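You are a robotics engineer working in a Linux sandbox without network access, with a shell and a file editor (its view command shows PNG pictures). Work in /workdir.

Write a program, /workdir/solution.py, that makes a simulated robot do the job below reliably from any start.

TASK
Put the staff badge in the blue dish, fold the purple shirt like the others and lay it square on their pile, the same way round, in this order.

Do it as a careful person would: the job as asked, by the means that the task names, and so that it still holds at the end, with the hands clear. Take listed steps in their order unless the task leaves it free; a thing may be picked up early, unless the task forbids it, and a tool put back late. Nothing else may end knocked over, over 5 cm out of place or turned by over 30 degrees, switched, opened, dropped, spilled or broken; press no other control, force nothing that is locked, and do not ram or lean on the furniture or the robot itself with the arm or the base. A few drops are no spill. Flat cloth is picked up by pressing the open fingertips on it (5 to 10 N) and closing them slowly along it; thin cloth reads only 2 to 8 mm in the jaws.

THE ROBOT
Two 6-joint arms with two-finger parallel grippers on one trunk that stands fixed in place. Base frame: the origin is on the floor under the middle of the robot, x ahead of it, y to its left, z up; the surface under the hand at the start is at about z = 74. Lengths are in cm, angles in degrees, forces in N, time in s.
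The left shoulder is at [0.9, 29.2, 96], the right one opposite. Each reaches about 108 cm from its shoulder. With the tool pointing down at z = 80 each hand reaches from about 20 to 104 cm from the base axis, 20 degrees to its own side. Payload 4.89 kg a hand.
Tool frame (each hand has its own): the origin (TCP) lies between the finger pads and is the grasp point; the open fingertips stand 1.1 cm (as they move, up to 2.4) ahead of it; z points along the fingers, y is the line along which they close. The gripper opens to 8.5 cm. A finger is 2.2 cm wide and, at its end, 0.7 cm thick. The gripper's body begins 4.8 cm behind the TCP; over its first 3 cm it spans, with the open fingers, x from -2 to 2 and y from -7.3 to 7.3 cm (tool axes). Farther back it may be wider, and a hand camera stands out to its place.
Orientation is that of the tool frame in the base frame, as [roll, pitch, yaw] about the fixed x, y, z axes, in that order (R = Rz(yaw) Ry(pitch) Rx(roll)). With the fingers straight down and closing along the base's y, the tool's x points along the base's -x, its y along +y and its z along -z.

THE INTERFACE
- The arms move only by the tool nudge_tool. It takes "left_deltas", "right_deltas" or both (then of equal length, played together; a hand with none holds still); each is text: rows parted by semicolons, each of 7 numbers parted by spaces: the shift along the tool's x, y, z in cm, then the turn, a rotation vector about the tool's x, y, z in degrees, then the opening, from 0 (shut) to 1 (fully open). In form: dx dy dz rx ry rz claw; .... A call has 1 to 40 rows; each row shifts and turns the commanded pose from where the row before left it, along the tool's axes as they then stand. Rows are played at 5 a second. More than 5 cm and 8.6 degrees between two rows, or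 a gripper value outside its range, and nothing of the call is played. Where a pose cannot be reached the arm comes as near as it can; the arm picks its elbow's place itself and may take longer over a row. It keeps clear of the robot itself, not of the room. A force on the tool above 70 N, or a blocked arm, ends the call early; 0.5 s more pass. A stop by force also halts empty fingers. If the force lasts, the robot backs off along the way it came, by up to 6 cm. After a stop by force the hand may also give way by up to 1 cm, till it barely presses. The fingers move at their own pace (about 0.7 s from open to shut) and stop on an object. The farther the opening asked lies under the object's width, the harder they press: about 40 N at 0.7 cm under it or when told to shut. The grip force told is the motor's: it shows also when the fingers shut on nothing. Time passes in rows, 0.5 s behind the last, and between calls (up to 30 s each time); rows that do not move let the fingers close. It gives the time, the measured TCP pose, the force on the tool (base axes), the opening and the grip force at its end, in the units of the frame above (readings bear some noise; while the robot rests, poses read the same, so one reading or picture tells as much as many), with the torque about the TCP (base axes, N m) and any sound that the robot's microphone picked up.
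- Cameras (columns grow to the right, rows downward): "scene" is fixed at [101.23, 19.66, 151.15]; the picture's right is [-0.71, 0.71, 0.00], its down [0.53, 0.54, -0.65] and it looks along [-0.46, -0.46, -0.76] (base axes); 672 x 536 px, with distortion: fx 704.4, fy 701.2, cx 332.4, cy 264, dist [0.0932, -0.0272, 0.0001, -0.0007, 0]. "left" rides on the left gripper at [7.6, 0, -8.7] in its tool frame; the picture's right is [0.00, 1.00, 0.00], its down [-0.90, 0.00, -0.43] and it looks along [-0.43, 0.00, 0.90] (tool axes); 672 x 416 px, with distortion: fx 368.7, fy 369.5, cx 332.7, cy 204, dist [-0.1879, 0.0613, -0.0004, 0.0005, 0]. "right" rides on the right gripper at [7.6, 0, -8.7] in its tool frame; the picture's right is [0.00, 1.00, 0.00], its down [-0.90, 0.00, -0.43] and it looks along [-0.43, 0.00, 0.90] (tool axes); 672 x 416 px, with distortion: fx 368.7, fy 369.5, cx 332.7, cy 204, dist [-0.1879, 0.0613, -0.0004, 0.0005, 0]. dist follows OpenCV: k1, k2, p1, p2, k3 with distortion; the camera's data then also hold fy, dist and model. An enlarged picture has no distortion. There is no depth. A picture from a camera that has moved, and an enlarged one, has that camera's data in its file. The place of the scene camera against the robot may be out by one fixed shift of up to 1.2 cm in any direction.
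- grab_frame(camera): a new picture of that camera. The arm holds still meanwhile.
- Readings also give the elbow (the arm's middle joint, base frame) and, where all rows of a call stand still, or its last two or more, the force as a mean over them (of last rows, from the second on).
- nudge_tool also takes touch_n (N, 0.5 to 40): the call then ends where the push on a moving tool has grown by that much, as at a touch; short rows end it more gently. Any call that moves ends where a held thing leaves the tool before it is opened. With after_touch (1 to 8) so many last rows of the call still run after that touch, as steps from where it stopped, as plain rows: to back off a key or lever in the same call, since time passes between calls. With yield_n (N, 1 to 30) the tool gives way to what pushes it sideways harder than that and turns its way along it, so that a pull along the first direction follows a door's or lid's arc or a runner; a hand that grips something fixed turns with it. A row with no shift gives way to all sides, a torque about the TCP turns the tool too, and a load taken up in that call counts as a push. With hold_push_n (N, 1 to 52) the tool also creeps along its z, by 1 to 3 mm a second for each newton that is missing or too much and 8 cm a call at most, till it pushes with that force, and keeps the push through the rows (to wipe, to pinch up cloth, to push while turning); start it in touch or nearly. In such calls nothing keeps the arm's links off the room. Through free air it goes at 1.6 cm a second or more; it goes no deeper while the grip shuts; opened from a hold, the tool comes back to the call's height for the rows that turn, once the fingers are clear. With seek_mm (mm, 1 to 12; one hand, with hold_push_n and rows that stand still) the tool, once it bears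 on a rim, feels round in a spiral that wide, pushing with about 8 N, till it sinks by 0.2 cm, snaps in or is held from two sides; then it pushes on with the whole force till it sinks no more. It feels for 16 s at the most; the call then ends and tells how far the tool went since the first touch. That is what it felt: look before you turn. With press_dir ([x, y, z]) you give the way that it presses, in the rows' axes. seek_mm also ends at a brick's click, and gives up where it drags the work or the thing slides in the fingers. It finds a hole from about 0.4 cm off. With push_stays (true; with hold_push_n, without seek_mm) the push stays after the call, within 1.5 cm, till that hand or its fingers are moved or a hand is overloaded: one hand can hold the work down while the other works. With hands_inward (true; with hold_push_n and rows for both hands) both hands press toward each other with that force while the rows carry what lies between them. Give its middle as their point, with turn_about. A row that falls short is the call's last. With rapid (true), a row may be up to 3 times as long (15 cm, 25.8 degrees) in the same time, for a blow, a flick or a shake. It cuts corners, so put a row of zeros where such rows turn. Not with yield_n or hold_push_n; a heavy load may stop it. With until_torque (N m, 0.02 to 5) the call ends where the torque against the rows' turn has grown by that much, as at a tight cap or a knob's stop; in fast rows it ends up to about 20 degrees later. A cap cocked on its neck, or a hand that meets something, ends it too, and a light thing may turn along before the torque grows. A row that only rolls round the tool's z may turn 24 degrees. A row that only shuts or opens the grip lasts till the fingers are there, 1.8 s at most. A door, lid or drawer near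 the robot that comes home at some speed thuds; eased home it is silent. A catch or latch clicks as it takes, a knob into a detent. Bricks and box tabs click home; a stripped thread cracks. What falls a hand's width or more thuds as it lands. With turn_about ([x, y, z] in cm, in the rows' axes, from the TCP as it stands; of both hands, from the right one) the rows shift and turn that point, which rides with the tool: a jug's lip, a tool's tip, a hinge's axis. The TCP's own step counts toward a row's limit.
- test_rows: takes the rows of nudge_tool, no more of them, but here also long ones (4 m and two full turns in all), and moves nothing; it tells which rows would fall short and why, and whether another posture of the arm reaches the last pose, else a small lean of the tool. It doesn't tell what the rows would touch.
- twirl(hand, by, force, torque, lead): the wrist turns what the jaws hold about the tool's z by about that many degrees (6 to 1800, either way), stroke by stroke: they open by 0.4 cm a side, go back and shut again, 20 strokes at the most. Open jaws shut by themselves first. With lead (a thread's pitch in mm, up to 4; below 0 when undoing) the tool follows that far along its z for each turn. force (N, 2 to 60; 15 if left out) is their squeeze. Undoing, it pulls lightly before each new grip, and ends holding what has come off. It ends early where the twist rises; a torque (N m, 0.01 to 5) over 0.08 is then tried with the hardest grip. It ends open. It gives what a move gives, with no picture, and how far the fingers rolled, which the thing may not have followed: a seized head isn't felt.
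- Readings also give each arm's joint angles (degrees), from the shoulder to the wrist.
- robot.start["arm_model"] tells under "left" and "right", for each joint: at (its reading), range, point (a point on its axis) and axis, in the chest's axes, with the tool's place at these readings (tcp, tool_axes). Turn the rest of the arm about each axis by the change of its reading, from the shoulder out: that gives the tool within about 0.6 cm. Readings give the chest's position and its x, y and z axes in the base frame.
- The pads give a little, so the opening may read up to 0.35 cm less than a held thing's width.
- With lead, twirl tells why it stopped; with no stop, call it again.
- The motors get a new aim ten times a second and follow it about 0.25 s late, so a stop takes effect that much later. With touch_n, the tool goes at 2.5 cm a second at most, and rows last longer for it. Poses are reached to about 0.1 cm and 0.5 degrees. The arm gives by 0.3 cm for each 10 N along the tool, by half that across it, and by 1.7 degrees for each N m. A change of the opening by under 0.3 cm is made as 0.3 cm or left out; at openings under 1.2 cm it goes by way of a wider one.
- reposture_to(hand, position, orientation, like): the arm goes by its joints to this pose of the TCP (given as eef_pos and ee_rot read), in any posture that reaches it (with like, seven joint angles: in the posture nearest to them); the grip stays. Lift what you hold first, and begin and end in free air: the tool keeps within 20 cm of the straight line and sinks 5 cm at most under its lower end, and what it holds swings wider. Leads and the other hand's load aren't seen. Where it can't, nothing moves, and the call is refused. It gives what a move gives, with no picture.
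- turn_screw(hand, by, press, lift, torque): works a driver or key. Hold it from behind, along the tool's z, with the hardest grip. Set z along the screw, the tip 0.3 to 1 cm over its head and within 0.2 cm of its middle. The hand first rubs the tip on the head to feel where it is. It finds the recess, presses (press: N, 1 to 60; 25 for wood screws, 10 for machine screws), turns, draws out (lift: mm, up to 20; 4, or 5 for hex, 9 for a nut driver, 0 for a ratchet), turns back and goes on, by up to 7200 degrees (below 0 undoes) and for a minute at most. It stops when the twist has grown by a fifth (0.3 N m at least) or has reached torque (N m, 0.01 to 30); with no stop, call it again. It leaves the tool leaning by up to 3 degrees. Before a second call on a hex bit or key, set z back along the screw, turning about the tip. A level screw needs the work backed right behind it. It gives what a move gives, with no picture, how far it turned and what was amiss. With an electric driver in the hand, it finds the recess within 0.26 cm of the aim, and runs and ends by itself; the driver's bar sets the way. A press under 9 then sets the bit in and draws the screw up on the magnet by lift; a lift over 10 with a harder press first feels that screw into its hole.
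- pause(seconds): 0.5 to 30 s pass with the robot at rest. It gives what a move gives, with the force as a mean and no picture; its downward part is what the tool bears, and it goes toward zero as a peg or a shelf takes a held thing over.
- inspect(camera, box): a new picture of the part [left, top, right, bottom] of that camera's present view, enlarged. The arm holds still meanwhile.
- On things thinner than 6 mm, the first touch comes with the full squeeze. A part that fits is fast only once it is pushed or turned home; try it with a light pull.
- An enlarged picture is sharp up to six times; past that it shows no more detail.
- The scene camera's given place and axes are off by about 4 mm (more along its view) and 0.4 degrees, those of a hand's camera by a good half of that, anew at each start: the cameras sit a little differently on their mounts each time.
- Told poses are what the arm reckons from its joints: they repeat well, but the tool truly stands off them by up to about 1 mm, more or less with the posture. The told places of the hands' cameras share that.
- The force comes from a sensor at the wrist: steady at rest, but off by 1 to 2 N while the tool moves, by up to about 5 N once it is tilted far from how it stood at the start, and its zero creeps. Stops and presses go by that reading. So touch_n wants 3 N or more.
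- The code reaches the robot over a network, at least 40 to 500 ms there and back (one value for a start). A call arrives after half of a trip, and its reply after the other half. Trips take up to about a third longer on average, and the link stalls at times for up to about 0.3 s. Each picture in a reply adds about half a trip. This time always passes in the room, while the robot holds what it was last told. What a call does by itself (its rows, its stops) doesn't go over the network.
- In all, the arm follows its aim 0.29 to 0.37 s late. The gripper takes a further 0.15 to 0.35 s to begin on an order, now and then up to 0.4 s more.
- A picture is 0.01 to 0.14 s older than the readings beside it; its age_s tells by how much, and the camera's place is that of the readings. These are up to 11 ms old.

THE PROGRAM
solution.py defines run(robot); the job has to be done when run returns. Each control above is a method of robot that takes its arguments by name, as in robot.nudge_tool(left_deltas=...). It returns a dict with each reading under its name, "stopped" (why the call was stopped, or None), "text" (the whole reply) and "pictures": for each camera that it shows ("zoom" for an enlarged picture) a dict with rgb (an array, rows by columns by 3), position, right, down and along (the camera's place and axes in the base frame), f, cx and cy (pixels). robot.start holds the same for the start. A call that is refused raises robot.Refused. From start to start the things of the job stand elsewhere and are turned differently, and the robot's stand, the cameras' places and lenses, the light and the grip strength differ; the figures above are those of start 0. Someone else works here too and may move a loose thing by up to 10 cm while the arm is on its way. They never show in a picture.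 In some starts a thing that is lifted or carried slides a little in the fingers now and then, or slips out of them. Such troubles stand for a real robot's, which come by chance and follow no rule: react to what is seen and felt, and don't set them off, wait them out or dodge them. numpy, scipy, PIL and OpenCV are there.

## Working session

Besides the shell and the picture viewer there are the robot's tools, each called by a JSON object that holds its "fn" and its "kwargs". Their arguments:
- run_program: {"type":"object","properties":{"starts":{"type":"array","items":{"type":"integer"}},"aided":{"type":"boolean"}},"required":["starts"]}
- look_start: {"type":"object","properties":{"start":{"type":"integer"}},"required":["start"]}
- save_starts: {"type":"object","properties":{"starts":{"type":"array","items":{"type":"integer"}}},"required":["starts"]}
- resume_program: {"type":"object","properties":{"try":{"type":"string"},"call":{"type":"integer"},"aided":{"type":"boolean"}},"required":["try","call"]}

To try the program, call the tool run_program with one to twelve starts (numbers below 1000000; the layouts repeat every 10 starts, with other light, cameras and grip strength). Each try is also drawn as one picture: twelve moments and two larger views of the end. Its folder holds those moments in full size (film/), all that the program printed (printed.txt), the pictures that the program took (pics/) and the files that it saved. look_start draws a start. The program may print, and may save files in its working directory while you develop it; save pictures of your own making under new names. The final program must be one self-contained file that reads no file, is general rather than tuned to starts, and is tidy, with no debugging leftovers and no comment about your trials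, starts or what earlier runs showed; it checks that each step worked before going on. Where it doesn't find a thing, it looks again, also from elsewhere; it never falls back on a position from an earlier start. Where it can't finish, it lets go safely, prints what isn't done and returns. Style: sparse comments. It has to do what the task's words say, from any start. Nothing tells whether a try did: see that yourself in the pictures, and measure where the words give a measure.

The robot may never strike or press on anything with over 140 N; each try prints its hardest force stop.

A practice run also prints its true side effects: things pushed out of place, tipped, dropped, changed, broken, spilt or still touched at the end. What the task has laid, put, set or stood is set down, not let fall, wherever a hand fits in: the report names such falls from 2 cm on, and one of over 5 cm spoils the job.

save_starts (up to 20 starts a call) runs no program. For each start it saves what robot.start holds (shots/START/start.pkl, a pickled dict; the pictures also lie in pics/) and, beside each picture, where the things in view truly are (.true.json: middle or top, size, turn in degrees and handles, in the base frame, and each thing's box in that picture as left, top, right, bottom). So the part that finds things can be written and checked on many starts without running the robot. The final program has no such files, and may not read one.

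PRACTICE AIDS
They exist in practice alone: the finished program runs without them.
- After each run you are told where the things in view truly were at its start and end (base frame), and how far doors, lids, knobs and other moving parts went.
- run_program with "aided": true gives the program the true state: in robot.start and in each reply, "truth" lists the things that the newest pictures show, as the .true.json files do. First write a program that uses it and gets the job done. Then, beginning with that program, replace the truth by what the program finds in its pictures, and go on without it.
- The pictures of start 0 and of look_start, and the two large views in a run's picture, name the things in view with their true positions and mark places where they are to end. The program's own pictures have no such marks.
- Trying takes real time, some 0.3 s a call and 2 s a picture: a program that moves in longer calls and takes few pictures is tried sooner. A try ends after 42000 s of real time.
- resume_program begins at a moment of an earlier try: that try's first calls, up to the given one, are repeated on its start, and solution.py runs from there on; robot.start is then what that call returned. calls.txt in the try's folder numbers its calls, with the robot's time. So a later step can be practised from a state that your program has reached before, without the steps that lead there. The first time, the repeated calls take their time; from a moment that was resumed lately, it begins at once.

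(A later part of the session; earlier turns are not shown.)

```bash
cd /workdir/dev; cat job.py
```

```text
INSET = 3.0
SHIRT = 71.3
COLLAR_OUT = 10.6
CUFF_TO_HEM = 44.8
HANG_AXIS = vec(66, -7)
BODY = 47.6
SLANT = 120
NEAR = 18
CREASE = 2.1
SPAN = 25.3
DEPTH = 4.2
TILT = 8
LEAVE = [(1, 1, 0.6), (2.5, 4, 0)]
TILTS = [(-10, 40), (-10, 45), (-5, 45), (5, 45), (15, 50), (25, 55), (30, 55)]


def need(condition, otherwise):
    if not condition:
        raise Trouble(otherwise)


def first(candidates, score):
    """The first candidate that scores above zero, or else the best."""
    best, top = None, -math.inf
    for candidate in candidates:
        value = score(candidate)
        if value > 0:
            return candidate
        if value > top:
            best, top = candidate, value
    return best


def together(*paths):
    """Joins lists of legs so that they are played side by side."""
    return [{k: v for leg in legs for k, v in leg.items()} for legs in itertools.zip_longest(*paths, fillvalue={})]


def drape(body, side):
    """The way of a held edge, as distances from its end and heights, that folds a hanging cloth under at body."""
    landing = 2 * body - side - 4
    return [(landing - 8, side + 15), (landing, side + 1), (body + 3, body + 3), (body - 2, body - 2.5),
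            (16, 15.5), (9, 8.5), (4, 4.5), (0, 2.3)]


def within(inner, outer, slack):
    """Whether one rectangle lies inside another."""
    for axis, size in ((outer.yaw, outer.long), (outer.yaw + 90, outer.short)):
        a = math.radians(inner.yaw - axis)
        half = (inner.long * abs(math.cos(a)) + inner.short * abs(math.sin(a))) / 2
        if abs((inner.mid - outer.mid) @ along(axis)[:2]) + half > size / 2 + slack:
            return False
    return True


class Job(Rig):
    def note(self, *what):
        pass

    def clear(self, hand, *poses):
        return min(margin(hand, pose, self.wall) for pose in poses)

    def lookout(self, hand, shift=0.0):
        y = SIDE[hand] * 21 + shift
        return (*aim(vec(52, y, 136), vec(88, y, 74)), JAW)

    def overhead(self, hand, x, y, height=50):
        """A view down on a spot of the table, from as near above it as the arm allows."""
        views = (aim(vec(x - back, y, self.table + height), vec(x + 5, y, self.table)) for back in range(14, 42, 2))
        return (*first(views, lambda pose: self.clear(hand, pose) - 1), JAW)

    def survey(self):
        """Finds the pile, the table's limits and its height."""
        for shift in (0, 14, min(0, self.pos["right"][1] + 21) / 2):
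            self.go({h: self.lookout(h, shift) for h in HANDS})
            pics = [self.look(h) for h in HANDS]
            piles, heaps = zip(*(find_garments(p, 74) for p in pics))
            pile = piles[0] or piles[1]
            heap = heaps[0] if heaps[1] is None else heaps[1]
            if pile and heap is not None:
                break
        else:
            raise Trouble("the pile or the loose shirt is not in sight")
        self.pile_top = match_height(pics, pile.mid, 11, np.arange(68, 90, 0.25))[0]
        v, top = find_table(pics[0], self.pile_top - 3, heap)
        free = v.depth(top) * (np.hypot(v.x - 6, v.y - 42) < 86) * (v.y < pile.mid[1]) * (v.y > heap[1])
        spot = vec(*v.best(free), self.pile_top + 0.5)
        self.go({"left": tips(spot + 8 * UP, down())}, {"left": tips(spot, down())})
        need(self.go({"left": tips(spot - 12 * UP, down())}, step=0.4, touch_n=4), "the table was not felt")
        self.table = self.tip("left")[2] + 0.03 * self.force("left")[2]
        self.edge, end = table_limits(*find_table(pics[1], self.table, heap))
        self.wall = end - 0.3
        self.feel_edge(spot[1])
        self.go({"left": (self.pos["left"] + vec(-2, 0, 20),)}, {"left": self.overhead("left", *pile.mid, 54)})
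        pic = self.look("left")
        self.pile_top = match_height([pics[0], pic], pile.mid, 11, self.pile_top + np.arange(-2, 2, 0.1))[0] + 0.1
        v = TopView(pic, self.pile_top, around(pile.mid, 26))
        self.pile = v.squared(v.blobs(v.cloth, 300)[0])
        self.width_wanted, self.length_wanted = self.pile.short + 1.3, self.pile.long + 1.3
        self.beside_pile = self.pile.mid[1] - self.pile.short / 2 - 0.7
        self.heap = heap
        self.note("survey", self.table, self.edge, self.wall, self.pile_top, self.pile, heap)
        return pics

    def feel_edge(self, y):
        front = vec(self.edge - 4, y, self.table)
        self.go({"left": (self.pos["left"] + 8 * UP,)}, *({"left": tips(front + z * UP, down())} for z in (8, -2)))
        need(self.go({"left": (self.pos["left"] + 6 * AHEAD,)}, step=0.3, touch_n=3.5), "the table's edge was not felt")
        self.note("edge", self.edge)
        self.edge = self.tip("left")[0] + 1.1
        self.go({"left": (self.pos["left"] - 1.5 * AHEAD,)})

    def bench(self):
        return (self.edge + 0.5, self.edge + 55), (self.wall, self.beside_pile)

    def near(self, point, half=17):
        (x0, x1), ys = around(point, half)
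        return (max(x0, self.edge - 0.5), x1), ys

    def find_small_things(self, pics):
        """The badge and the dish; looks afresh, and from elsewhere, while one is missing."""
        badge = dish = None
        for shift in (None, 0, -8, 10):
            if shift is not None:
                self.go({"right": (self.pos["right"] + UP * max(0, self.table + 22 - self.pos["right"][2]),)},
                        {"right": self.lookout("right", max(shift, self.wall + 46))})
                pics = [self.look(c) for c in ("scene", "left", "right")]
            for pic in reversed(pics):
                badge = badge or find_badge(pic, self.table + 0.8, self.bench(), plain=bool(shift))
                dish = dish or find_dish(pic, self.table, self.bench())
            if badge and dish:
                return badge, dish
        raise Trouble("the badge or the dish is not in sight")

    def over_dish(self, dish, lean):
        """The badge goes across the dish, the fingers leaning toward the wall to keep the wrist off it."""
        heading = (dish.yaw + 90) % 180 - 180
        at = vec(*dish.mid, self.table + 1.3)
        if lean > 0:
            options = [facing(heading, lean + more, 180) for more in (0, 4, 8, 12)]
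        else:
            options = [facing(heading, more - lean) for more in (0, 4, 8)]
        return first((tips(at, r, 3.4) for r in options), lambda pose: self.clear("right", pose))

    def badge_grip(self, badge, dish):
        """A leaning grip that suits both the badge and the dish."""
        def pose(lean, heading):
            return tips(vec(*badge.mid, self.table + 0.95), facing(heading, abs(lean), 180 * (lean > 0)), 3.4)

        options = [(sign * lean, badge.yaw + half) for sign in (1, -1) for lean in (30, 36, 20) for half in (0, 180)]
        lean, heading = first(options, lambda o: min(
            self.clear("right", pose(*o), gaze(pose(*o)[1], vec(*badge.mid, self.table), 27)),
            1 + self.clear("right", self.over_dish(dish, o[0])) - 10 * abs(
                abs(self.over_dish(dish, o[0])[1][2, 2]) - math.cos(math.radians(o[0])))))
        return pose(lean, heading), lean

    def close_look(self, finder, z, thing, pose, rise=0.2):
        """Looks at a thing from near, and follows it if it has been moved."""
        for _ in range(3):
            view = gaze(pose(thing)[1], vec(*thing.mid, self.table), 27, rise)
            if self.go({"right": view}):
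                return None, None
            pic = self.look("right")
            seen = finder(pic, z, self.near(thing.mid))
            if seen is None or np.linalg.norm(seen.mid - thing.mid) < 3:
                return seen, pic
            thing = seen
        return None, None

    def take_badge(self, badge, dish):
        self.go({"right": (*gaze(self.badge_grip(badge, dish)[0][1], vec(*badge.mid, self.table), 27), 6.5)})
        badge, _ = self.close_look(lambda *a: find_badge(*a) or find_badge(*a, plain=True), self.table + 0.9, badge,
                                   lambda b: self.badge_grip(b, dish)[0])
        if badge is None:
            return None
        (p, r, _), lean = self.badge_grip(badge, dish)
        self.note("badge", badge, lean)
        self.go({"right": (p + 8 * UP, r, 5.8 if within(badge, dish, 3) else 6.5)}, {"right": (p + 2.5 * UP,)})
        if self.go({"right": (p,)}, step=0.5, touch_n=7) and self.pos["right"][2] > p[2] + 1.2:
            return None
        self.go({"right": (None, None, 0.8)})
        return lean if 1.2 < self.width("right") < 4.2 else None

    def put_badge(self, dish, lean):
        """Gives the dish once the badge has been let go in it."""
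        def held():
            return self.pos["right"] + self.rot["right"][:, 2] * reach(3.4)

        r = self.over_dish(dish, lean)[1]
        lane = vec(min(held()[0], self.edge + 10), (held()[1] + dish.mid[1]) / 2, self.table + 10)
        if self.go({"right": (self.pos["right"] + 5 * UP,), "step": 2.5}, {"right": tips(lane, r, 3.4)[:2]}):
            return None
        seen, pic = self.close_look(find_dish, self.table, dish, lambda d: self.over_dish(d, lean), 0.29)
        if seen is None and self.width("right") > 1.2:
            seen = next(filter(None, (find_dish(self.look(c), self.table, self.bench()) for c in ("left", "scene"))), None)
            seen = dish if seen is None or np.linalg.norm(seen.mid - dish.mid) < 2.5 else seen
        if self.width("right") < 1.2:
            return None
        p, r, _ = self.over_dish(seen, lean)
        if pic:
            way, top = along(seen.yaw + 90), held() + 0.65 * UP
            p = p - way * np.clip((find_band(pic, top) - top) @ way, -1.5, 1.5)
        self.note("dish", seen, p)
        if self.go({"right": (p + 7 * UP, r)}, {"right": (p + 2.4 * UP,)}):
            return None
        self.go({"right": (p - UP,)}, step=0.4, touch_n=4)
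        self.go({"right": (None, None, self.width("right") + 1.2)})
        self.go({"right": (self.pos["right"] + 4 * UP,), "step": 2}, {"right": (*gaze(r, vec(*seen.mid, self.table), 27), JAW)})
        return seen

    def stow_badge(self, pics):
        for _ in range(6):
            badge, self.dish = self.find_small_things(pics)
            lean = self.take_badge(badge, self.dish)
            dish = self.put_badge(self.dish, lean) if lean else None
            pics = []
            if dish:
                pic = self.look("right")
                self.dish = find_dish(pic, self.table, self.near(dish.mid)) or dish
                badge = find_badge(pic, self.table + 1.3, self.near(dish.mid), plain=True)
                self.note("placed", badge, self.dish)
                if badge and within(badge, self.dish, -0.2):
                    return
            else:
                self.go({"right": (None, None, 6.5)})
        raise Trouble("the badge is not in the dish")

    def holding(self, *hands):
        return all(0.06 < self.width(h) < 2.2 for h in hands)

    def carry(self, *legs, step=4.5, most=14):
        """Moves with the cloth in both hands, and makes sure that it stays there."""
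        stopped = self.go(*legs, step=step, most=most)
        need(not stopped and self.holding(*HANDS), "the shirt slipped or snagged")

    def pinch(self, grips, opening=4.5, lift=0.0):
        """Presses open fingertips on cloth and shuts them; grips maps a hand to a spot and an orientation."""
        low = {h: tips(vec(*spot, self.table + 0.3 + lift), r, opening) for h, (spot, r) in grips.items()}
        self.go({h: (p + 12 * UP, r, w) for h, (p, r, w) in low.items()}, {h: (p + 3 * UP,) for h, (p, _, _) in low.items()})
        self.go(low, step=0.5, touch_n=11)
        self.go({h: (self.pos[h] + 0.15 * UP, None, 0.0) for h in grips})
        return self.holding(*grips)

    def pick_shirt(self):
        self.go({"right": (self.pos["right"] + vec(0, 6, 6), None, JAW)},
                {"right": self.overhead("right", self.heap[0] - 3, max(self.heap[1] + 8, self.wall + 26))})
        v = TopView(self.look("right"), self.table + 1.5, self.bench())
        blob = v.blobs(v.opened(v.cloth, 0.5), 150)[0]
        spots = find_lobe(v, blob)
        spot = spots[0] + 1.3 * unit(spots[0] - v.points(blob).mean(0))
        self.note("lobes", spots, spot)
        self.go({"left": self.watch(30)})
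        return self.pinch({"right": (spot, down())})

    def watch(self, bearing):
        """The left hand's view of the hanging shirt."""
        r = facing(-bearing, 60)
        return vec(*HANG_AXIS, self.table + 43) - 38 * along(-bearing) - r @ CAM_AT, r, JAW

    def hang(self, twist):
        """Lifts the shirt clear and gives the ends that hang lowest."""
        top = tips(vec(*HANG_AXIS, self.table + 96), facing(20 + twist, 90))
        stopped = self.go({"right": top, "left": self.watch(104)}, {"rows": 3}, most=14)
        need(not stopped and self.holding("right"), "the shirt slipped or snagged")
        pics = [self.look("left")]
        for bearing in (82, 60):
            self.go({"left": self.watch(bearing)})
            pics.append(self.look("left"))
        ends = hanging_ends(pics, HANG_AXIS)
        self.note("tips", ends)
        return ends

    def catch(self, end):
        """Takes a hanging end in the air, one finger going between it and the rest."""
        r, across = facing(end.heading, 60), along(end.heading + 90)
        p = end.point + 3.6 * UP + 0.7 * along(end.heading)
        self.go({"left": (p - 11 * r[:, 2] - 8 * along(end.heading), r, JAW)}, {"left": (p - 11 * r[:, 2] - 2 * along(end.heading),)})
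        v = SideView(self.look("left"), end.point, end.heading)
        i = min(v.ends(), key=lambda k: np.linalg.norm(v.point(k) - end.point), default=None)
        if i is not None and np.linalg.norm(v.point(i) - end.point) < 4:
            sides = np.clip(v.s[v.lobe(i, 3.0)], v.s[i] - 3.2, v.s[i] + 3.2)
            out = np.sign((end.point[:2] - HANG_AXIS) @ across[:2])
            p = p + across * out * max(sides.mean() * out, (sides * out).min() + JAW / 2 - 0.9)
            self.note("catch", v.point(i), sides, p)
        self.go({"left": (p - 7 * r[:, 2],)}, {"left": (p,)}, step=3)
        self.go({"left": (p + 0.4 * r[:, 2], None, 0.0)}, {"rows": 4})
        return self.holding("left")

    def half_span(self):
        return (self.tip("left")[1] - self.tip("right")[1]) / 2

    def pair(self, x, z, half, rots, drop=0.0, **leg):
        """A leg for both hands, their fingertips side by side; z counts from the table, and the left is lower by drop."""
        return {h: tips(vec(x, self.lane + SIDE[h] * half, self.table + z - SIDE[h] * drop / 2), rots[h]) for h in HANDS} | leg

    def leaning(self, lean, spots, roll=0.0):
        """Both hands leaned ahead, each turned aside as far as the given places need."""
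        def score(hand, r):
            return self.clear(hand, *(tips(vec(x, self.lane + SIDE[hand] * half, self.table + z), r) for x, z, half in spots))

        return {h: first((facing(heading, lean, -SIDE[h] * roll) for heading in (0, -10, -20, 10, -30, -40, 20)),
                         lambda r: score(h, r)) for h in HANDS}
< truncated lines 305-353 >
...                self.pair(e + 32.5, 25, half - 1, low), self.pair(e + 31, 7, 19, low), step=3.5)
        self.go({h: (self.pos[h] + 0.5 * UP, None, 5.0) for h in HANDS}, {h: (self.pos[h] + 2 * UP,) for h in HANDS} | {"rows": 3},
                {h: (self.pos[h] + vec(-6, 0, 16),) for h in HANDS})

    def front_pictures(self, hands):
        targets = {h: vec(self.edge, self.lane + SIDE[h] * 15, self.table) for h in hands}
        self.go({h: (*aim(t + vec(-24, SIDE[h] * 5, 26), t, -SIDE[h] * LEFT), JAW) for h, t in targets.items()})
        return {h: self.look(h) for h in hands}

    def lip(self, pic):
        return SideView(pic, vec(self.edge - 1.5, self.lane), 0, (self.table - 25, self.table))

    def overhang(self, pic, y):
        """How much cloth hangs over the front edge at y; below zero where it ends short of the edge."""
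        v = self.lip(pic)
        hang = self.table + 0.6 - np.median(v.low[abs(self.lane + v.s - y) < 1.2])
        if hang < 1.0:
            top = TopView(pic, self.table, ((self.edge - 2, self.edge + 12), (y - 1, y + 1)))
            hang = self.edge - top.x[top.cloth].min(initial=self.edge + 12)
        return hang

    def hem_corners(self, hands):
        """For each hand the y of a spot inside its hem corner, and the overhang there."""
        corners = {}
        for h, pic in self.front_pictures(hands).items():
            v = self.lip(pic)
            end = (SIDE[h] * v.s[v.low < self.table - 0.6]).max(initial=0)
            y = self.lane + SIDE[h] * ((end if end > 17 else 22) - INSET)
            corners[h] = y, self.overhang(pic, y)
        return corners

    def shift_hem(self, corners):
        """Pulls hem corners along the table until a finger's length hangs over the edge."""
        self.go({h: (self.pos[h] + vec(8, 0, 4),) for h in corners})
        self.pinch({h: (vec(self.edge + 3 - min(hang, 0), y), down()) for h, (y, hang) in corners.items()}, 4.0)
        self.go({h: (self.pos[h] + UP,) for h in corners},
                {h: (self.pos[h] + vec(hang - 4.2, 0, 1),) for h, (_, hang) in corners.items()}, step=2)
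        self.let_go(corners)

    def let_go(self, hands, opening=3.0, back=8.0):
        self.go({h: (self.pos[h] - 0.3 * self.rot[h][:, 2], None, opening) for h in hands},
                {**{h: (self.pos[h] - 1.2 * self.rot[h][:, 2],) for h in hands}, "rows": 3},
                {h: (self.pos[h] - back * self.rot[h][:, 2],) for h in hands})

    def hook(self, hand, y, hang, roll):
        """Legs that hook one finger under cloth that hangs over the edge and lift it as the jaws shut."""
        def poses(r):
            normal = r[:, 1] * np.sign(r[2, 1])
            deep = np.clip(hang + 1.3, 4.2, JAW * normal[2] - 0.6)
            face = -0.6 - 1.1 * abs(r[0, 0])
            lower = [(-6, 3, JAW), (-5, -deep, JAW), (face + 1.9, -deep, JAW), (face + 1.7, -3.9, JAW),
                     (face, -3.0, JAW), (face, -1.2, JAW / 2), (face, 0.4, 0)]
            return [tips(vec(self.edge + x, y, self.table + z) + normal * w / 2, r, w) for x, z, w in lower]

        options = (facing(heading, lean, roll) for lean in (70, 65, 60, 55) for heading in (0, -10, -20, -30, -40, -50))
        path = first(map(poses, options), lambda p: self.clear(hand, *p))
        paces = ({}, {}, {"step": 3}, {"step": 1.5}, {"rows": 2}, {"rows": 3}, {"rows": 3})
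        return [{hand: pose, **pace} for pose, pace in zip(path, paces)] + [{"rows": 3}]

    def take_hem(self):
        """Gives how far inside the hem each hand holds it."""
        for tries_left in range(4, -1, -1):
            corners = self.hem_corners(HANDS)
            self.note("hem", corners)
            hangs = [hang for _, hang in corners.values()]
            need(min(hangs) > -10 and max(hangs) < 16, "the hem does not lie at the table's edge")
            if min(hangs) < 1.6 or max(hangs) > (6.5 if tries_left > 2 else 7.2):
                self.shift_hem(corners)
                continue
            stopped = self.go(*together(*(self.hook(h, *c, -SIDE[h] * 90) for h, c in corners.items())))
            self.note("edge grasp")
            if not stopped and self.holding(*HANDS):
                return vec(*hangs) - 0.6
            self.let_go(HANDS, 6.0, 12)
        raise Trouble("the hem could not be taken")

    def lay_face_down(self, depths):
        """From the hem: lays the shirt chest down, the shoulders over the front edge, and folds the hem up to them."""
        e, half, drop = self.edge, self.half_span(), 0.5 * (depths[0] - depths[1]) + 0.3
        length = SHIRT - depths.mean() - COLLAR_OUT
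        self.fold = fold = e - COLLAR_OUT + self.length_wanted
        panel = e + length - fold - 4.4
        rots = self.leaning(60, [(e - 6, length, half), (e + 4, 68, half), (fold + 4.5, panel + 4, half), (e + 24, 46, half)], 90)
        low = self.leaning(55, [(fold - panel, 2, half), (fold - 8, 14, half)], 90)

        def at(x, z, **leg):
            return self.pair(x, z, half, low if z < 16 else rots, drop * (z > 2), **leg)

        self.carry({h: (self.pos[h] + vec(1, 0, 8),) for h in HANDS}, at(e + 10, 30), at(e + 4, 68))
        self.note("hem hang")
        self.carry(at(e - 6, 66, step=2.5), at(e - 6, length - 1, step=3), at(e + 5, length - 1), step=3.5)
        self.note("edge contact")
        self.carry(*(at(e + length - lag(z, 7), z) for z in (48, 38)), at(fold + 4.5, panel + 4),
                   *(at(fold - panel + lag(z), z) for z in (panel - 2, 14, 7, 1.8)), step=3.5)
        self.note("hem laid")
        self.let_go(HANDS)

    def reaching(self, hand, point, r, opening=0.0, toward=None):
        """The fingertips at a point, leaned from orientation r as far as the arm's reach needs."""
        if toward is None:
            toward = math.degrees(math.atan2(point[1] - SIDE[hand] * 42, point[0] - 6))
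        return first((tips(point, turn(along(toward - 90), lean) @ r, opening) for lean in range(0, 60, 3)),
                     lambda pose: self.clear(hand, pose) - 0.8)

    def flat_shirt(self, pic, origin, heading):
        """The points of the shirt on the table, as distances from an origin along a heading and to its left."""
        v = TopView(pic, self.table + 1.2, ((self.edge - 1, self.edge + 48), (self.lane - 30, self.beside_pile - 1.2)))
        blobs = v.blobs(v.opened(v.cloth, 0.5), 300)
        need(blobs, "the shirt is not in sight")
        points = v.points(blobs[0]) - origin[:2]
        return points @ along(heading)[:2], points @ along(heading + 90)[:2]

    def rim_pinch(self, hand, rim, inward, depth, yaw, tilt, toward=None):
        """The pose for a pinch across the cloth's rim, the outer fingertip pressing on the table."""
        opening = (depth + 1.0) / math.cos(math.radians(tilt))
        spot = vec(*rim[:2], self.table) + (depth - 1.0) / 2 * along(inward)
        r = self.reaching(hand, spot + UP, down(yaw, tilt, inward), opening, toward)[1]
        return tips(spot + UP * (1.1 * abs(r[2, 0]) + opening / 2 * abs(r[2, 1]) - 0.2), r, opening)

    def press_and_shut(self, poses):
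        for h, pose in poses.items():
            self.go({h: pose}, step=0.5, touch_n=12)
        self.note("pressed")
        self.go({h: (self.pos[h] + 0.15 * UP, None, 0.0) for h in poses})

    def take_side(self):
        """The left hand hooks the left shoulder, the right hand pinches the corner behind it."""
        pic = self.front_pictures(["left"])["left"]
        spots = [(self.lane + u, self.overhang(pic, self.lane + u)) for u in np.arange(19, 22.1, 0.5)]
        shoulder = min(spots, key=lambda s: abs(s[1] - 4.5) + 0.4 * abs(s[0] - self.lane - 21))
        self.note("overhangs", [self.overhang(pic, self.lane + u) for u in (0, 4, 7, 10, 14, 17, 20, 23, 26)], shoulder)
        self.go({"left": (self.pos["left"] + vec(0, 16, 0),)})
        self.go({"right": self.overhead("right", self.fold - 14, self.lane + 10, 42)})
        s, t = self.flat_shirt(self.look("right"), vec(self.fold, self.lane), 0)
        fold = np.median([s[abs(t - u) < 1].max(initial=-99) for u in range(-8, 9, 2)]) - 0.2
        need(abs(fold) < 4, "the cross fold is out of place")
        rim = np.median([t[abs(s - fold + d) < 0.3].max(initial=0) for d in (1.5, 2, 2.6, 3.2, 4)])
        need(18 < rim < 29, "the doubled shirt does not lie straight")
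        corner = vec(self.fold + fold - 2.4, min(self.lane + rim, self.beside_pile - 3.4))
        p, r, opening = pose = self.rim_pinch("right", corner, -90, 3.0, 0, 6, 0)
        self.note("rim", rim, self.fold + fold - self.edge)
        self.go(*together([{"right": (p + 12 * UP, r, opening)}, {"right": (p + 3 * UP,)}], self.hook("left", *shoulder, 90)))
        self.press_and_shut({"right": pose})
        self.note("corner")
        need(self.holding(*HANDS), "the side could not be taken")
        return {"left": shoulder[0] - self.lane - 1.0, "right": corner[1] - 3.0 - self.lane - 0.4}

    def fold_on_table(self, grips):
        """Lifts the shirt by its side and drapes it chest up, the other side folded under; gives the crease's middle."""
        span = np.linalg.norm((self.tip("left") - self.tip("right"))[:2]) - 0.4
        start, held = (self.tip("left") + self.tip("right")) / 2, dict(self.rot)
        grip = np.mean(list(grips.values()))
        crease = vec(self.edge + NEAR, self.beside_pile - 9.5, self.table) - span / 2 * along(SLANT)
        inward = along(SLANT + 90)
        body = grip + self.width_wanted / 2 + CREASE
        end = crease + (body - 2.4) * inward

        def both(mid, heading, roll=90):
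            spots = {h: mid + SIDE[h] * span / 2 * along(heading) + UP * (grips[h] - grip) * roll / 90 for h in HANDS}
            return {"left": tips(spots["left"], turn(UP, heading - 180) @ held["left"] @ turn(UP, roll)),
                    "right": self.reaching("right", spots["right"], down(heading - 180))}

        path = [end - u * inward + z * UP for u, z in drape(body, grip + BODY / 2)]
        rise = vec(*start[:2], self.table + 40) + vec(-2, -14, 0)
        self.carry({"left": (self.pos["left"] + vec(0, -1, 5), held["left"] @ turn(UP, 30)), "right": (self.pos["right"] + vec(0, -1, 5),)},
                   both(start + vec(0, -7, 20), 180, 75), both(rise, 165), both(path[0], SLANT), {"rows": 2}, step=4, most=11)
        self.note("side hang")
        self.carry(*(both(p, SLANT) for p in path[1:-1]), step=3, most=11)
        self.note("side laid")
        self.let_go(HANDS, 3.5, 11)
        return crease

    def take_crease(self, mid):
        """Pinches both ends of the crease that lies about a point."""
        outward = along(SLANT - 90)
        self.go({"left": (self.pos["left"] + vec(0, 0, 16),), "right": (self.pos["right"] + vec(4, -8, 16),)},
                {"left": self.overhead("left", self.edge, self.beside_pile + 22, 42),
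                 "right": self.overhead("right", mid[0], mid[1] + 2, 44)})
        s, t = self.flat_shirt(self.look("right"), mid, SLANT)

        def rim(at):
            return np.median([t[abs(s - at - d) < 0.3].min(initial=99) for d in (-1, -0.5, 0, 0.5, 1)])

        fold = np.median([s[abs(t - rim(-6) - d) < 0.4].min(initial=99) for d in range(3, 9)])
        spots = {"right": fold + 2.4, "left": fold + 2.4 + SPAN}
        self.note("laid", fold, [rim(fold + d) for d in (2.4, 8, 14, 20, 26, 30, 33)], [s[abs(t - rim(10) - d) < 0.5].max(initial=0) - fold for d in (1, 3, 5, 7, 9, 14, 21)])
        need(all(abs(rim(at)) < 7 for at in spots.values()), "the side fold is out of place")
        poses = {h: self.rim_pinch(h, mid + at * along(SLANT) - rim(at) * outward, SLANT + 90, DEPTH, SLANT, TILT)
                 for h, at in spots.items()}
        self.go({h: (p + 14 * UP, r, w) for h, (p, r, w) in poses.items()}, {h: (p + 4 * UP,) for h, (p, _, _) in poses.items()})
        self.press_and_shut(poses)
        self.note("crease")
        need(self.holding(*HANDS), "the crease could not be taken")

    def fold_on_pile(self):
        """Swings the shirt round by its crease and drapes it on the pile, which makes the second side fold."""
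        pile, width = self.pile, self.width_wanted
        span = np.linalg.norm((self.tip("left") - self.tip("right"))[:2]) - 0.5
        start, inward = (self.tip("left") + self.tip("right")) / 2, along(pile.yaw + 90)
        end = vec(*pile.mid, self.pile_top) + (span / 2 + 2.6 - pile.long / 2) * along(pile.yaw) - (width / 2 - 3.0) * inward

        def both(mid, heading, *tilts):
            return {h: self.reaching(h, mid + SIDE[h] * span / 2 * along(heading), down(heading, tilt, heading + 90))
                    for h, tilt in zip(HANDS, tilts)}

        path = [end + u * inward + z * UP for u, z in drape(width - 1.6, (width + BODY) / 2 - 3.4)]
        back = along(SLANT + 90)
        rise = start + 14 * back + 36 * UP
        self.carry({h: (self.pos[h] + 2 * back + 6 * UP,) for h in HANDS}, both(start + 8 * back + 20 * UP, SLANT, 0, 0),
                   both(rise, SLANT - 10, 0, 5), step=3.5, most=9)
        self.note("lifted")
        top = vec(*rise[:2], path[0][2])
        self.carry(*(both(top + (path[0] - top) * f ** 2, SLANT + f * (pile.yaw - SLANT), -10 * f, 35 * f) for f in (0.3, 0.55, 0.8, 1)),
                   {"rows": 2}, step=4, most=9)
        self.note("swung")
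        self.carry(*(both(p, pile.yaw, *tilts) for p, tilts in zip(path[1:], TILTS)), step=2.5, most=9)
        self.note("draped")
        p, out = dict(self.pos), {h: -self.rot[h][:, 2] for h in HANDS}

        def leave(back, aside, up):
            return {h: self.reaching(h, p[h] + (back - reach(2.6)) * out[h] - aside * inward + up * UP, self.rot[h], 2.6) for h in HANDS}

        self.go({h: (p[h] + 0.6 * UP, None, 2.6) for h in HANDS}, {"rows": 2},
                *(leave(*way) | {"rows": 3} for way in LEAVE), most=9)
        self.go(leave(3, 7, 12))

    def check_pile(self):
        self.go({"right": tips(vec(self.edge - 2, self.lane - 10, self.table + 30), down(), JAW),
                 "left": self.overhead("left", *self.pile.mid, 52)})
        v = TopView(self.look("left"), self.pile_top + 2, around(self.pile.mid, 26))
        blobs = v.blobs(v.opened(v.cloth, 0.5), 300)
        self.note("top", blobs and v.box(blobs[0]), blobs and v.squared(blobs[0]), self.pile)
        need(blobs and within(v.box(blobs[0]), self.pile, 3.0), "the shirt does not lie square on the pile")

    def set_down(self):
        """Lowers what the hands still hold onto the table, lets go and draws back."""
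        high = [h for h in HANDS if self.holding(h) and self.tip(h)[2] > self.table + 10]
        if high:
            spots = {h: vec(self.edge + 20, self.lane + SIDE[h] * 13, self.table) for h in high}
            self.go(*({h: self.reaching(h, p + z * UP, down()) for h, p in spots.items()} for z in (35, 8)), most=12)
        self.let_go(HANDS, 6.0)
        self.go({h: (self.pos[h] + UP * max(0, self.pile_top + 20 - self.pos[h][2]),) for h in HANDS})
```

```bash
cd /workdir/dev; cat core.py
```

```text
import itertools
import math
from collections import namedtuple

import cv2
import numpy as np
from scipy import ndimage
from scipy.spatial.transform import Rotation

HANDS = ("left", "right")
SIDE = {"left": 1, "right": -1}
OTHER = {"left": "right", "right": "left"}
AHEAD, LEFT, UP = np.eye(3)
JAW = 8.5
CAM_AT = np.array([7.6, 0, -8.7])
CAM_AXES = np.array([[0, 1, 0], [-0.903, 0, -0.43], [-0.43, 0, 0.903]]).T


class Trouble(Exception):
    """A step did not work."""


def vec(*a):
    return np.array(a, float)


def unit(v):
    return np.asarray(v, float) / (np.linalg.norm(v) + 1e-12)


def along(heading):
    return vec(math.cos(math.radians(heading)), math.sin(math.radians(heading)), 0)


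def turn(axis, degrees):
    return Rotation.from_rotvec(unit(axis) * degrees, degrees=True).as_matrix()


def down(yaw=0.0, lean=0.0, toward=0.0):
    """Fingers down, turned by yaw about the vertical, their tips leaned toward a heading."""
    return turn(along(toward - 90), lean) @ turn(UP, yaw) @ np.diag([-1.0, 1.0, -1.0])


def facing(heading, lean, roll=0.0):
    """Fingers leaned toward a heading; at roll 0 the jaws are level and the camera is underneath."""
    return down(heading + roll, lean, heading)


def aim(eye, target, fingers=AHEAD):
    """The pose that has the hand camera look from eye at target, the fingers on the given side of the picture."""
    a = unit(target - eye)
    d = unit(fingers - a * (a @ fingers))
    r = Rotation.from_matrix(np.column_stack([np.cross(d, a), d, a]) @ CAM_AXES.T).as_matrix()
    return eye - r @ CAM_AT, r


def gaze(r, target, distance, rise=0.2):
    """The pose of orientation r that shows target above the fingers."""
    return target - r @ (distance * unit(CAM_AXES @ (0, -rise, 1)) + CAM_AT), r


def reach(opening):
    """How far the fingertips stand ahead of the TCP."""
    return 2.4 - 5.7 * (1 - math.sqrt(1 - (max(0, opening / 2 - 0.62) / 5.7) ** 2))


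def tips(point, r, opening=0.0):
    """The pose that has the middle of the fingertips at a point."""
    return point - r[:, 2] * reach(opening), r, opening


def lag(z, sag=3.0):
    """How much nearer a slack cloth's end is when it is held at a height than when it lies."""
    return math.sqrt(z * z + 2 * sag * z) - sag * math.acosh(1 + z / sag)


def posture(hand, p, r):
    """An arm's joint angles, its spare reach, and how far right its elbow or wrist gets."""
    mirror = vec(1, -SIDE[hand], 1)
    base = vec(6, -42, 96)
    z, x = r[:, 2] * mirror, r[:, 0] * mirror
    w = p * mirror - 24.2 * z - base
    radius = math.sqrt(max(w[0] ** 2 + w[1] ** 2 - 13.4 ** 2, 1e-6))
    q1 = math.degrees(math.atan2(w[1], w[0]) - math.atan2(13.4, radius))
    out, across = along(q1), along(q1 + 90)
    u = unit(np.cross(z, across))
    a, b = radius - 10 * u @ out, w[2] - 10 * u[2]
    span = math.hypot(a, b)
    q3 = math.acos(np.clip((span ** 2 - 42.5 ** 2 - 39.2 ** 2) / (2 * 42.5 * 39.2), -1, 1))
    q2 = math.atan2(a, b) - math.atan2(39.2 * math.sin(q3), 42.5 + 39.2 * math.cos(q3))
    rest = [q2, q3, q2 + q3 - math.atan2(-u[2], u @ out), math.acos(np.clip(z @ across, -1, 1)),
            math.atan2(np.cross(-u, x) @ z, -u @ x)]
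    right = min((base[1] + k * out[1]) * mirror[1] for k in (a, 42.5 * math.sin(q2)))
    return vec(q1, *np.degrees(rest)), 81.7 - span if radius > 6 else -99, right


def margin(hand, pose, wall):
    """Roughly how many cm a pose is clear of the arm's limits and of the wall."""
    q, spare, right = posture(hand, *pose[:2])
    return min(spare - 0.3, right - wall - 8, (159 - q[2]) / 3, (268 - q[3]) / 3, (q[3] + 60) / 3,
               (72 - abs(q[4] - 90)) / 3, (174 - abs(q[5])) / 3)


def turning(hand, start, end):
    """The turn between two poses as a function of progress, rolling the way the wrist allows."""
    (p, r), (q, s) = start[:2], end[:2]
    z = r.T @ s[:, 2]
    swing = unit(np.cross(UP, z)) * math.acos(np.clip(z[2], -1, 1))
    roll = Rotation.from_matrix(Rotation.from_rotvec(-swing).as_matrix() @ r.T @ s).as_rotvec(degrees=True)[2]

    def at(f):
        return r @ Rotation.from_rotvec(swing * f).as_matrix() @ turn(UP, roll * f)

    if abs(roll) > 15:
        wrist = [posture(hand, p + f * (q - p), at(f))[0][5] for f in np.linspace(0, 1, 7)]
        if np.abs(np.diff(wrist)).max() > 200:
            roll -= math.copysign(360, roll)
    return at, math.hypot(math.degrees(np.linalg.norm(swing)), roll)


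class Rig:
    """The robot, moved by legs: dicts of hand -> (position, orientation, opening), None where unchanged."""

    def __init__(self, robot):
        self.robot = robot
        self.take(robot.start)
        self.asked = {h: min(JAW, self.width(h)) if self.width(h) > 1.5 else 0.0 for h in HANDS}

    def take(self, reply):
        self.last = reply
        self.pos = {h: vec(*reply[h + "_eef_pos"]) for h in HANDS}
        self.rot = {h: Rotation.from_euler("xyz", reply[h + "_ee_rot"], degrees=True).as_matrix() for h in HANDS}

    def width(self, hand):
        return self.last[hand + "_grip_width"]

    def force(self, hand):
        return vec(*self.last[hand + "_wrist_force"])

    def tip(self, hand):
        return self.pos[hand] + self.rot[hand][:, 2] * reach(self.width(hand))

    def plan(self, legs, step, spin):
        state = {h: (self.pos[h], self.rot[h], self.asked[h]) for h in HANDS}
        path = {h: [] for h in HANDS if any(h in leg for leg in legs)}
        for leg in legs:
            count, moves = leg.get("rows", 1), {}
            for h in path:
                goal = tuple(old if new is None else new for old, new in zip(state[h], (*leg.get(h, ()), *[None] * 3)))
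                at, angle = turning(h, state[h], goal)
                far = np.linalg.norm(goal[0] - state[h][0])
                count = max(count, math.ceil(far / leg.get("step", step) - 1e-6), math.ceil(angle / spin - 1e-6))
                moves[h], state[h] = (state[h], goal, at), goal
            for h, ((p, _, c), (q, _, d), at) in moves.items():
                path[h] += [(p + f * (q - p), at(f), c + f * (d - c)) for f in np.arange(1, count + 1) / count]
        return path

    def rows(self, hand, poses):
        p, r, rows = self.pos[hand], self.rot[hand], []
        for q, s, opening in poses:
            row = (*r.T @ (q - p), *Rotation.from_matrix(r.T @ s).as_rotvec(degrees=True), np.clip(opening / JAW, 0, 1))
            rows.append(" ".join("%.3f" % v for v in row))
            p, r = q, s
        return "; ".join(rows)

    def go(self, *legs, step=4.5, spin=8.0, most=22, **options):
        """Plays the legs, in calls of at most so many rows; gives the reason if the robot stopped early."""
        path = self.plan(legs, step, spin)
        count = max(map(len, path.values()))
        size = math.ceil(count / math.ceil(count / (40 if options else most)))
        for i in range(0, count, size):
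            part = {h: poses[i:i + size] for h, poses in path.items()}
            self.take(self.robot.nudge_tool(**{h + "_deltas": self.rows(h, v) for h, v in part.items()}, **options))
            self.asked.update({h: poses[-1][2] for h, poses in part.items()})
            if self.last["stopped"]:
                return self.last["stopped"]

    def look(self, camera):
        pic = dict(self.robot.grab_frame(camera=camera)["pictures"][camera], on_hand=camera != "scene")
        return {**pic, **{k: vec(*pic[k]) for k in ("position", "right", "down", "along")}}
```

```bash
cd /workdir/dev; sed -n 300,358p job.py; cat vis.py
```

```text
        def score(hand, r):
            return self.clear(hand, *(tips(vec(x, self.lane + SIDE[hand] * half, self.table + z), r) for x, z, half in spots))

        return {h: first((facing(heading, lean, -SIDE[h] * roll) for heading in (0, -10, -20, 10, -30, -40, 20)),
                         lambda r: score(h, r)) for h in HANDS}

    def choose_lane(self, shift=0.0):
        a = math.radians(self.dish.yaw)
        dish = self.dish.mid[1] + (self.dish.long * abs(math.sin(a)) + self.dish.short * abs(math.cos(a))) / 2
        self.lane = self.beside_pile - np.clip((self.beside_pile - dish) / 2 + 1.5, 26.5, 29) + shift

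    def lower_hem(self):
        """Spreads the cuffs and lowers the shirt in front of the table; tells whether its hem hangs there."""
        e = self.edge
        rots = self.leaning(55, [(e - 8, 41, 36), (e + 18, 30, 36), (e + 12, 60, 37)])
        if self.go(self.pair(e + 12, 60, 30, rots), most=14) or not self.holding(*HANDS):
            return False
        self.go(self.pair(e + 12, 60, 38, rots), step=0.4, touch_n=3.5)
        half = self.half_span() - 0.8
        self.note("span", 2 * half)
        self.carry(self.pair(e - 4, 58, half, rots), self.pair(e - 8, 56, half, rots, step=2), self.pair(e - 8, CUFF_TO_HEM, half, rots, step=3))
        v = SideView(self.look("scene"), vec(e - 8, self.lane), 0, (self.table + 3, self.table + 7))
        self.note("hem down", v.cloth[abs(v.s) < 14].mean())
        if v.cloth[abs(v.s) < 14].mean() > 0.7 and not self.force_retry():
            return True
        self.carry(self.pair(e - 8, 58, half, rots))
        return False

    def force_retry(self):
        return False

    def take_cuffs(self):
        """Hangs the shirt from one cuff and catches the other, until it hangs open from both."""
        need(any(self.pick_shirt() for _ in range(3)), "the shirt could not be picked up")
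        self.go({"right": (self.pos["right"] + vec(-5, 0, 35), facing(20, 30)), "left": self.watch(80)}, most=14)
        for twist in (0, -20, 20, 0):
            ends = self.hang(twist)
            lobes = [e for e in ends[1:] if e.point[2] < ends[0].point[2] + 15]
            if not lobes:
                continue
            if self.catch(max(lobes, key=lambda e: np.linalg.norm((e.point - ends[0].point)[:2]))):
                caught = {h: (self.pos[h], self.rot[h]) for h in HANDS}
                if self.lower_hem():
                    return
                self.go(caught, most=14)
            self.let_go(["left"], JAW, 14)
        raise Trouble("the shirt could not be spread by its cuffs")

    def lay_hem(self):
        """From the cuffs: lays the hem over the front edge and drops the rest behind it."""
        e, half, rots = self.edge, self.half_span(), dict(self.rot)
        low = self.leaning(45, [(e + 31, 7, 19), (e + 32.5, 22, half - 1)])
        self.carry(self.pair(e + 5, CUFF_TO_HEM, half, rots), self.pair(e + 19, 36.5, half, rots),
                   self.pair(e + 32.5, 25, half - 1, low), self.pair(e + 31, 7, 19, low), step=3.5)
        self.go({h: (self.pos[h] + 0.5 * UP, None, 5.0) for h in HANDS}, {h: (self.pos[h] + 2 * UP,) for h in HANDS} | {"rows": 3},
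                {h: (self.pos[h] + vec(-6, 0, 16),) for h in HANDS})

    def front_pictures(self, hands):
        targets = {h: vec(self.edge, self.lane + SIDE[h] * 15, self.table) for h in hands}


def project(pic, points):
    d = np.asarray(points, float) - pic["position"]
    depth = d @ pic["along"]
    x, y = (d @ pic[k] / np.maximum(depth, 1e-3) for k in ("right", "down"))
    r2 = x * x + y * y
    k1, k2, p1, p2, k3 = pic.get("dist", (0,) * 5)
    gain = 1 + r2 * (k1 + r2 * (k2 + r2 * k3))
    u = pic["f"] * (x * gain + 2 * p1 * x * y + p2 * (r2 + 2 * x * x)) + pic["cx"]
    v = pic.get("fy", pic["f"]) * (y * gain + p1 * (r2 + 2 * y * y) + 2 * p2 * x * y) + pic["cy"]
    return np.where(((depth > 0.5) & (r2 < 1.9))[..., None], np.stack([u, v], -1), -1e3)


def rays(pic, pixels):
    lens = np.array([[pic["f"], 0, pic["cx"]], [0, pic.get("fy", pic["f"]), pic["cy"]], [0, 0, 1]])
    flat = cv2.undistortPoints(np.asarray(pixels, float).reshape(-1, 1, 2), lens, vec(*pic.get("dist", (0,) * 5)))[:, 0]
    d = flat[:, :1] * pic["right"] + flat[:, 1:] * pic["down"] + pic["along"]
    return d / np.linalg.norm(d, axis=1, keepdims=True)


def colours(pic):
    """Per pixel: log red/green, log blue/green, log brightness, and 1 where the fingers don't hide the view."""
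    if "colours" not in pic:
        c = np.log(cv2.GaussianBlur(np.asarray(pic["rgb"], np.float32), (0, 0), 0.7) + 6)
        a, b, light = c[..., 0] - c[..., 1], c[..., 2] - c[..., 1], c.mean(-1)
        dull = (abs(a) < 0.2) & (abs(b) < 0.2) & (a - b < 0.3)
        dull[:225] = False
        parts, _ = ndimage.label(ndimage.binary_opening(dull, iterations=2))
        low = parts[-4]
        fingers = ndimage.binary_dilation(np.isin(parts, low[low > 0]), iterations=3) & pic.get("on_hand", False)
        pic["colours"] = np.dstack([a, b, light, ~fingers]).astype(np.float32)
    return pic["colours"]


def purple(c):
    return (c[..., 0] > 0.12) & (c[..., 1] > 0.22)


def disc(radius):
    n = int(round(radius))
    return cv2.getStructuringElement(cv2.MORPH_ELLIPSE, (2 * n + 1, 2 * n + 1))


class TopView:
    """A picture laid flat on a level plane; rows run along x and columns along y."""

    def __init__(self, pic, z, box, scale=4):
        self.pic, self.z, self.scale = pic, z, scale
        self.x, self.y = np.meshgrid(*(np.arange(lo, hi, 1 / scale) for lo, hi in box), indexing="ij")
        uv = project(pic, np.dstack([self.x, self.y, np.full_like(self.x, z)])).astype(np.float32)
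        c = cv2.remap(colours(pic), uv[..., 0], uv[..., 1], cv2.INTER_LINEAR)
        self.a, self.b, self.light = c[..., 0], c[..., 1], c[..., 2]
        self.seen = c[..., 3] > 0.9
        self.cloth = purple(c) & self.seen

    def opened(self, mask, cm):
        return cv2.morphologyEx(mask.astype(np.uint8), cv2.MORPH_OPEN, disc(cm * self.scale)) > 0

    def closed(self, mask, cm):
        return cv2.morphologyEx(mask.astype(np.uint8), cv2.MORPH_CLOSE, disc(cm * self.scale)) > 0

    def depth(self, mask):
        return ndimage.distance_transform_edt(mask) / self.scale

    def area(self, mask):
        return mask.sum() / self.scale ** 2

    def points(self, mask):
        return np.column_stack([self.x[mask], self.y[mask]])

    def best(self, score):
        i = np.unravel_index(np.argmax(score), score.shape)
        return vec(self.x[i], self.y[i])

    def blobs(self, mask, least, most=1e9):
        """Filled regions within an area range, the largest first."""
        parts, _ = ndimage.label(ndimage.binary_fill_holes(mask))
        sizes = np.bincount(parts.ravel())[1:] / self.scale ** 2
        return [parts == i + 1 for i in np.argsort(-sizes) if least <= sizes[i] <= most]

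    def whole(self, mask):
        rim = ndimage.binary_dilation(mask, iterations=2)
        return self.seen[rim].mean() > 0.995 and not (rim[[0, -1]].any() or rim[:, [0, -1]].any())

    def box(self, mask):
        """The tightest rectangle round a region; its yaw is that of the longer side."""
        mid, (p, q), angle = cv2.minAreaRect(self.points(mask).astype(np.float32))
        yaw = (angle + (0 if p >= q else 90) + 90) % 180 - 90
        long, short = max(p, q), min(p, q)
        return Box(vec(*mid), long, short, yaw, self.area(mask) / max(long * short, 1e-6))

    def squared(self, mask):
        """A folded shirt's rectangle, turned as its two sides run."""
        b, points = self.box(mask), self.points(mask)
        mid, yaw = b.mid, b.yaw
        for _ in range(2):
            axes = np.array([along(yaw)[:2], along(yaw + 90)[:2]])
            s, t = axes @ (points - mid).T
            marks = np.linspace(-0.4, 0.33, 12) * b.long
            sides = np.array([np.percentile(t[abs(s - m) < 0.6], (0, 100)) for m in marks])
            slope, offset = np.polyfit(marks, sides.mean(1), 1)
            mid, yaw = mid + vec((s.min() + s.max()) / 2, offset) @ axes, yaw + math.degrees(slope)
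        return Box(mid, np.ptp(s), np.median(np.diff(sides)), yaw, b.fill)


Box = namedtuple("Box", "mid long short yaw fill")
ROOM = ((35, 125), (-100, 80))


def around(point, half):
    return (point[0] - half, point[0] + half), (point[1] - half, point[1] + half)


def find_dish(pic, table, box):
    v = TopView(pic, table + 1.8, box, 4 if box[1][1] - box[1][0] > 40 else 10)
    blue = v.closed((v.a < 0.02) & (v.b > 0.3) & (v.b > 0.55 + 0.15 * v.a) & v.seen, 0.6)
    for blob in v.blobs(v.opened(ndimage.binary_fill_holes(blue), 1.0), 60, 190):
        b = v.box(blob)
        if b.fill > 0.8 and b.long < 2 * b.short and v.whole(blob):
            return b


def find_badge(pic, z, box, plain=False):
    """The white block with a green band, its middle at height z."""
    v = TopView(pic, z, box, 5 if box[1][1] - box[1][0] > 40 else 12)
    green = (v.a < -0.12) & (v.b < 0.12) & v.seen
    warmth = v.a - v.b
    wood = (warmth > 0.3) & (v.a > 0.05) & v.seen
    if not wood.any():
        return None
    white = (abs(v.a) < 0.2) & (v.b < 0.27) & (warmth < np.median(warmth[wood]) - 0.26) & v.seen
    white &= v.light > np.median(v.light[wood]) + 0.1
    found = []
    for blob in v.blobs(v.opened(ndimage.binary_fill_holes(v.closed(green | white, 0.35)), 0.6), 8, 42):
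        b = v.box(blob)
        if b.fill > 0.72 and 4.2 < b.long < 8.5 and b.short < 5.8 and (0.03 < green[blob].mean() < 0.5 or plain):
            found.append(b)
    return min(found, key=lambda b: abs(b.long / b.short - 1.6) / 4 - b.fill, default=None)


def find_band(pic, point):
    """The middle of the green band on a badge that is held about a point."""
    v = TopView(pic, point[2], around(point, 5), 12)
    bands = v.blobs(v.closed((v.a < -0.2) & (v.b < 0.05), 0.3), 2, 9)
    return vec(*v.box(bands[0]).mid, point[2]) if bands else point


def find_table(pic, z, sample):
    """The table top's mask, by its colour next to a point on it."""
    v = TopView(pic, z, ROOM)
    near = (np.hypot(v.x - sample[0], v.y - sample[1]) < 22) & v.seen & ~v.cloth
    a, b = np.median(v.a[near]), np.median(v.b[near])
    top = v.opened((v.a > 0.4 * a) & (v.b < 0.62 * b) & (v.b > b - 0.35) & v.seen, 0.5)
    return v, max(v.blobs(top, 0), key=lambda m: (m & near).sum()) & top


def table_limits(v, top):
    """Where the table's front edge and its right end are."""
    cols = np.flatnonzero(top.sum(0) > 5 * v.scale)
    first = top[:, cols].argmax(0)
    clear = v.seen[np.maximum(first - 4, 0), cols]
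    edge = np.percentile(v.x[first[clear], 0], 35)
    rows = np.flatnonzero((v.x[:, 0] > edge + 3) & (v.x[:, 0] < edge + 25) & top.any(1))
    return edge, np.percentile(v.y[0, top[rows].argmax(1)], 15)


def find_garments(pic, table):
    """The pile's rectangle and the middle of the loose shirt."""
    v = TopView(pic, table + 3, ROOM, 3)
    pile = heap = None
    for blob in v.blobs(v.opened(v.cloth, 0.7), 150):
        b = v.box(blob)
        if b.fill > 0.87 and v.whole(blob):
            pile = pile or b
        elif heap is None and b.fill < 0.84:
            heap = v.points(blob).mean(0)
    return pile, heap


def match_height(pics, mid, half, heights):
    """The height at which two pictures agree best about a patch."""
    scores = []
    for z in heights:
        views = [TopView(p, z, around(mid, half), 3) for p in pics]
        both = views[0].seen & views[1].seen
        marks = [(v.light - cv2.GaussianBlur(v.light, (0, 0), 8))[both] for v in views]
        scores.append(np.corrcoef(*marks)[0, 1] if both.sum() > 200 else -1)
    return heights[int(np.argmax(scores))], max(scores)


def find_lobe(v, blob):
    """The middle of the nearest part that sticks out of a heap."""
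    bulk = v.opened(blob, 0.62 * v.depth(blob).max())
    depth = v.depth(blob)
    lobes = v.blobs(v.opened(blob & ~bulk, 1.0), 14)
    spots = [v.points(m & (depth > min(2.6, depth[m].max() - 0.4))).mean(0) for m in lobes]
    return sorted(spots, key=lambda p: p[0])


class SideView:
    """A picture laid on an upright plane through a spot; low is the lower outline of the cloth in it."""

    def __init__(self, pic, spot, heading=None, heights=(60, 175)):
        self.eye, self.spot = pic["position"], vec(*spot[:2], 0)
        self.across = unit(np.cross(UP, self.spot - self.eye)) if heading is None else along(heading + 90)
        self.s, self.z = np.arange(-32, 32, 0.25), np.arange(*heights, 0.25)
        uv = project(pic, self.spot + self.s[:, None, None] * self.across + self.z[:, None] * UP).astype(np.float32)
        c = cv2.remap(colours(pic), uv[..., 0], uv[..., 1], cv2.INTER_LINEAR)
        self.seen = c[..., 3] > 0.9
        parts, count = ndimage.label(ndimage.binary_opening(purple(c) & self.seen))
        weight = ndimage.sum(np.ones_like(parts) * (self.z - self.z[0]), parts, range(1, count + 2))
        self.cloth = parts == 1 + np.argmax(weight)
        self.low = np.where(self.cloth.any(1), self.z[self.cloth.argmax(1)], np.inf)

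    def point(self, i):
        return self.spot + self.s[i] * self.across + self.low[i] * UP

    def ray(self, i):
        return unit(self.point(i) - self.eye)

    def lobe(self, i, rise):
        """The first and last column of the lobe that ends in column i, up to a height above its end."""
        runs, _ = ndimage.label(self.low <= self.low[i] + rise)
        return np.flatnonzero(runs == runs[i])[[0, -1]]

    def free(self, i):
        """How far up the lobe hangs apart from the rest."""
        return min(self.low[max(i - 22, 0):i + 1].max(), self.low[i:i + 23].max(), self.low[i] + 9) - self.low[i]

    def ends(self):
        """The columns in which the outline points down."""
        found = []
        for i in np.flatnonzero((self.low == ndimage.minimum_filter1d(self.low, 13)) & np.isfinite(self.low)):
            a, b = np.clip(self.lobe(i, 0.3), i - 6, i + 6)
            if self.seen[i, max(self.cloth[i].argmax() - 3, 0)] and all(abs((a + b) // 2 - k) > 7 for k in found):
                found.append((a + b) // 2)
        return found


End = namedtuple("End", "point free heading")


def hanging_ends(pics, axis):
    """The ends of a hanging cloth that several pictures share, the lowest first, each with its clearest view."""
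    views = [SideView(p, axis) for p in pics]
    matches = []
    for columns in itertools.product(*(v.ends() + [None] for v in views)):
        used = [(v, i) for v, i in zip(views, columns) if i is not None]
        if len(used) > 1:
            sides = [(np.eye(3) - np.outer(v.ray(i), v.ray(i)), v.eye) for v, i in used]
            point = np.linalg.solve(sum(m for m, _ in sides), sum(m @ eye for m, eye in sides))
            miss = max(np.linalg.norm(m @ (point - eye)) for m, eye in sides)
            if miss < 0.35 * len(used) + 0.3 and np.linalg.norm(point[:2] - axis) < 20:
                matches.append((miss - 2 * len(used), point, used))
    ends, taken = [], []
    for _, point, used in sorted(matches, key=lambda m: m[0]):
        if not any(u in taken for u in used):
            taken += used
            v, i = max(used, key=lambda u: u[0].free(u[1]))
            ends.append(End(point, v.free(i), math.degrees(math.atan2(*v.ray(i)[1::-1]))))
    return sorted(ends, key=lambda e: e.point[2])
```

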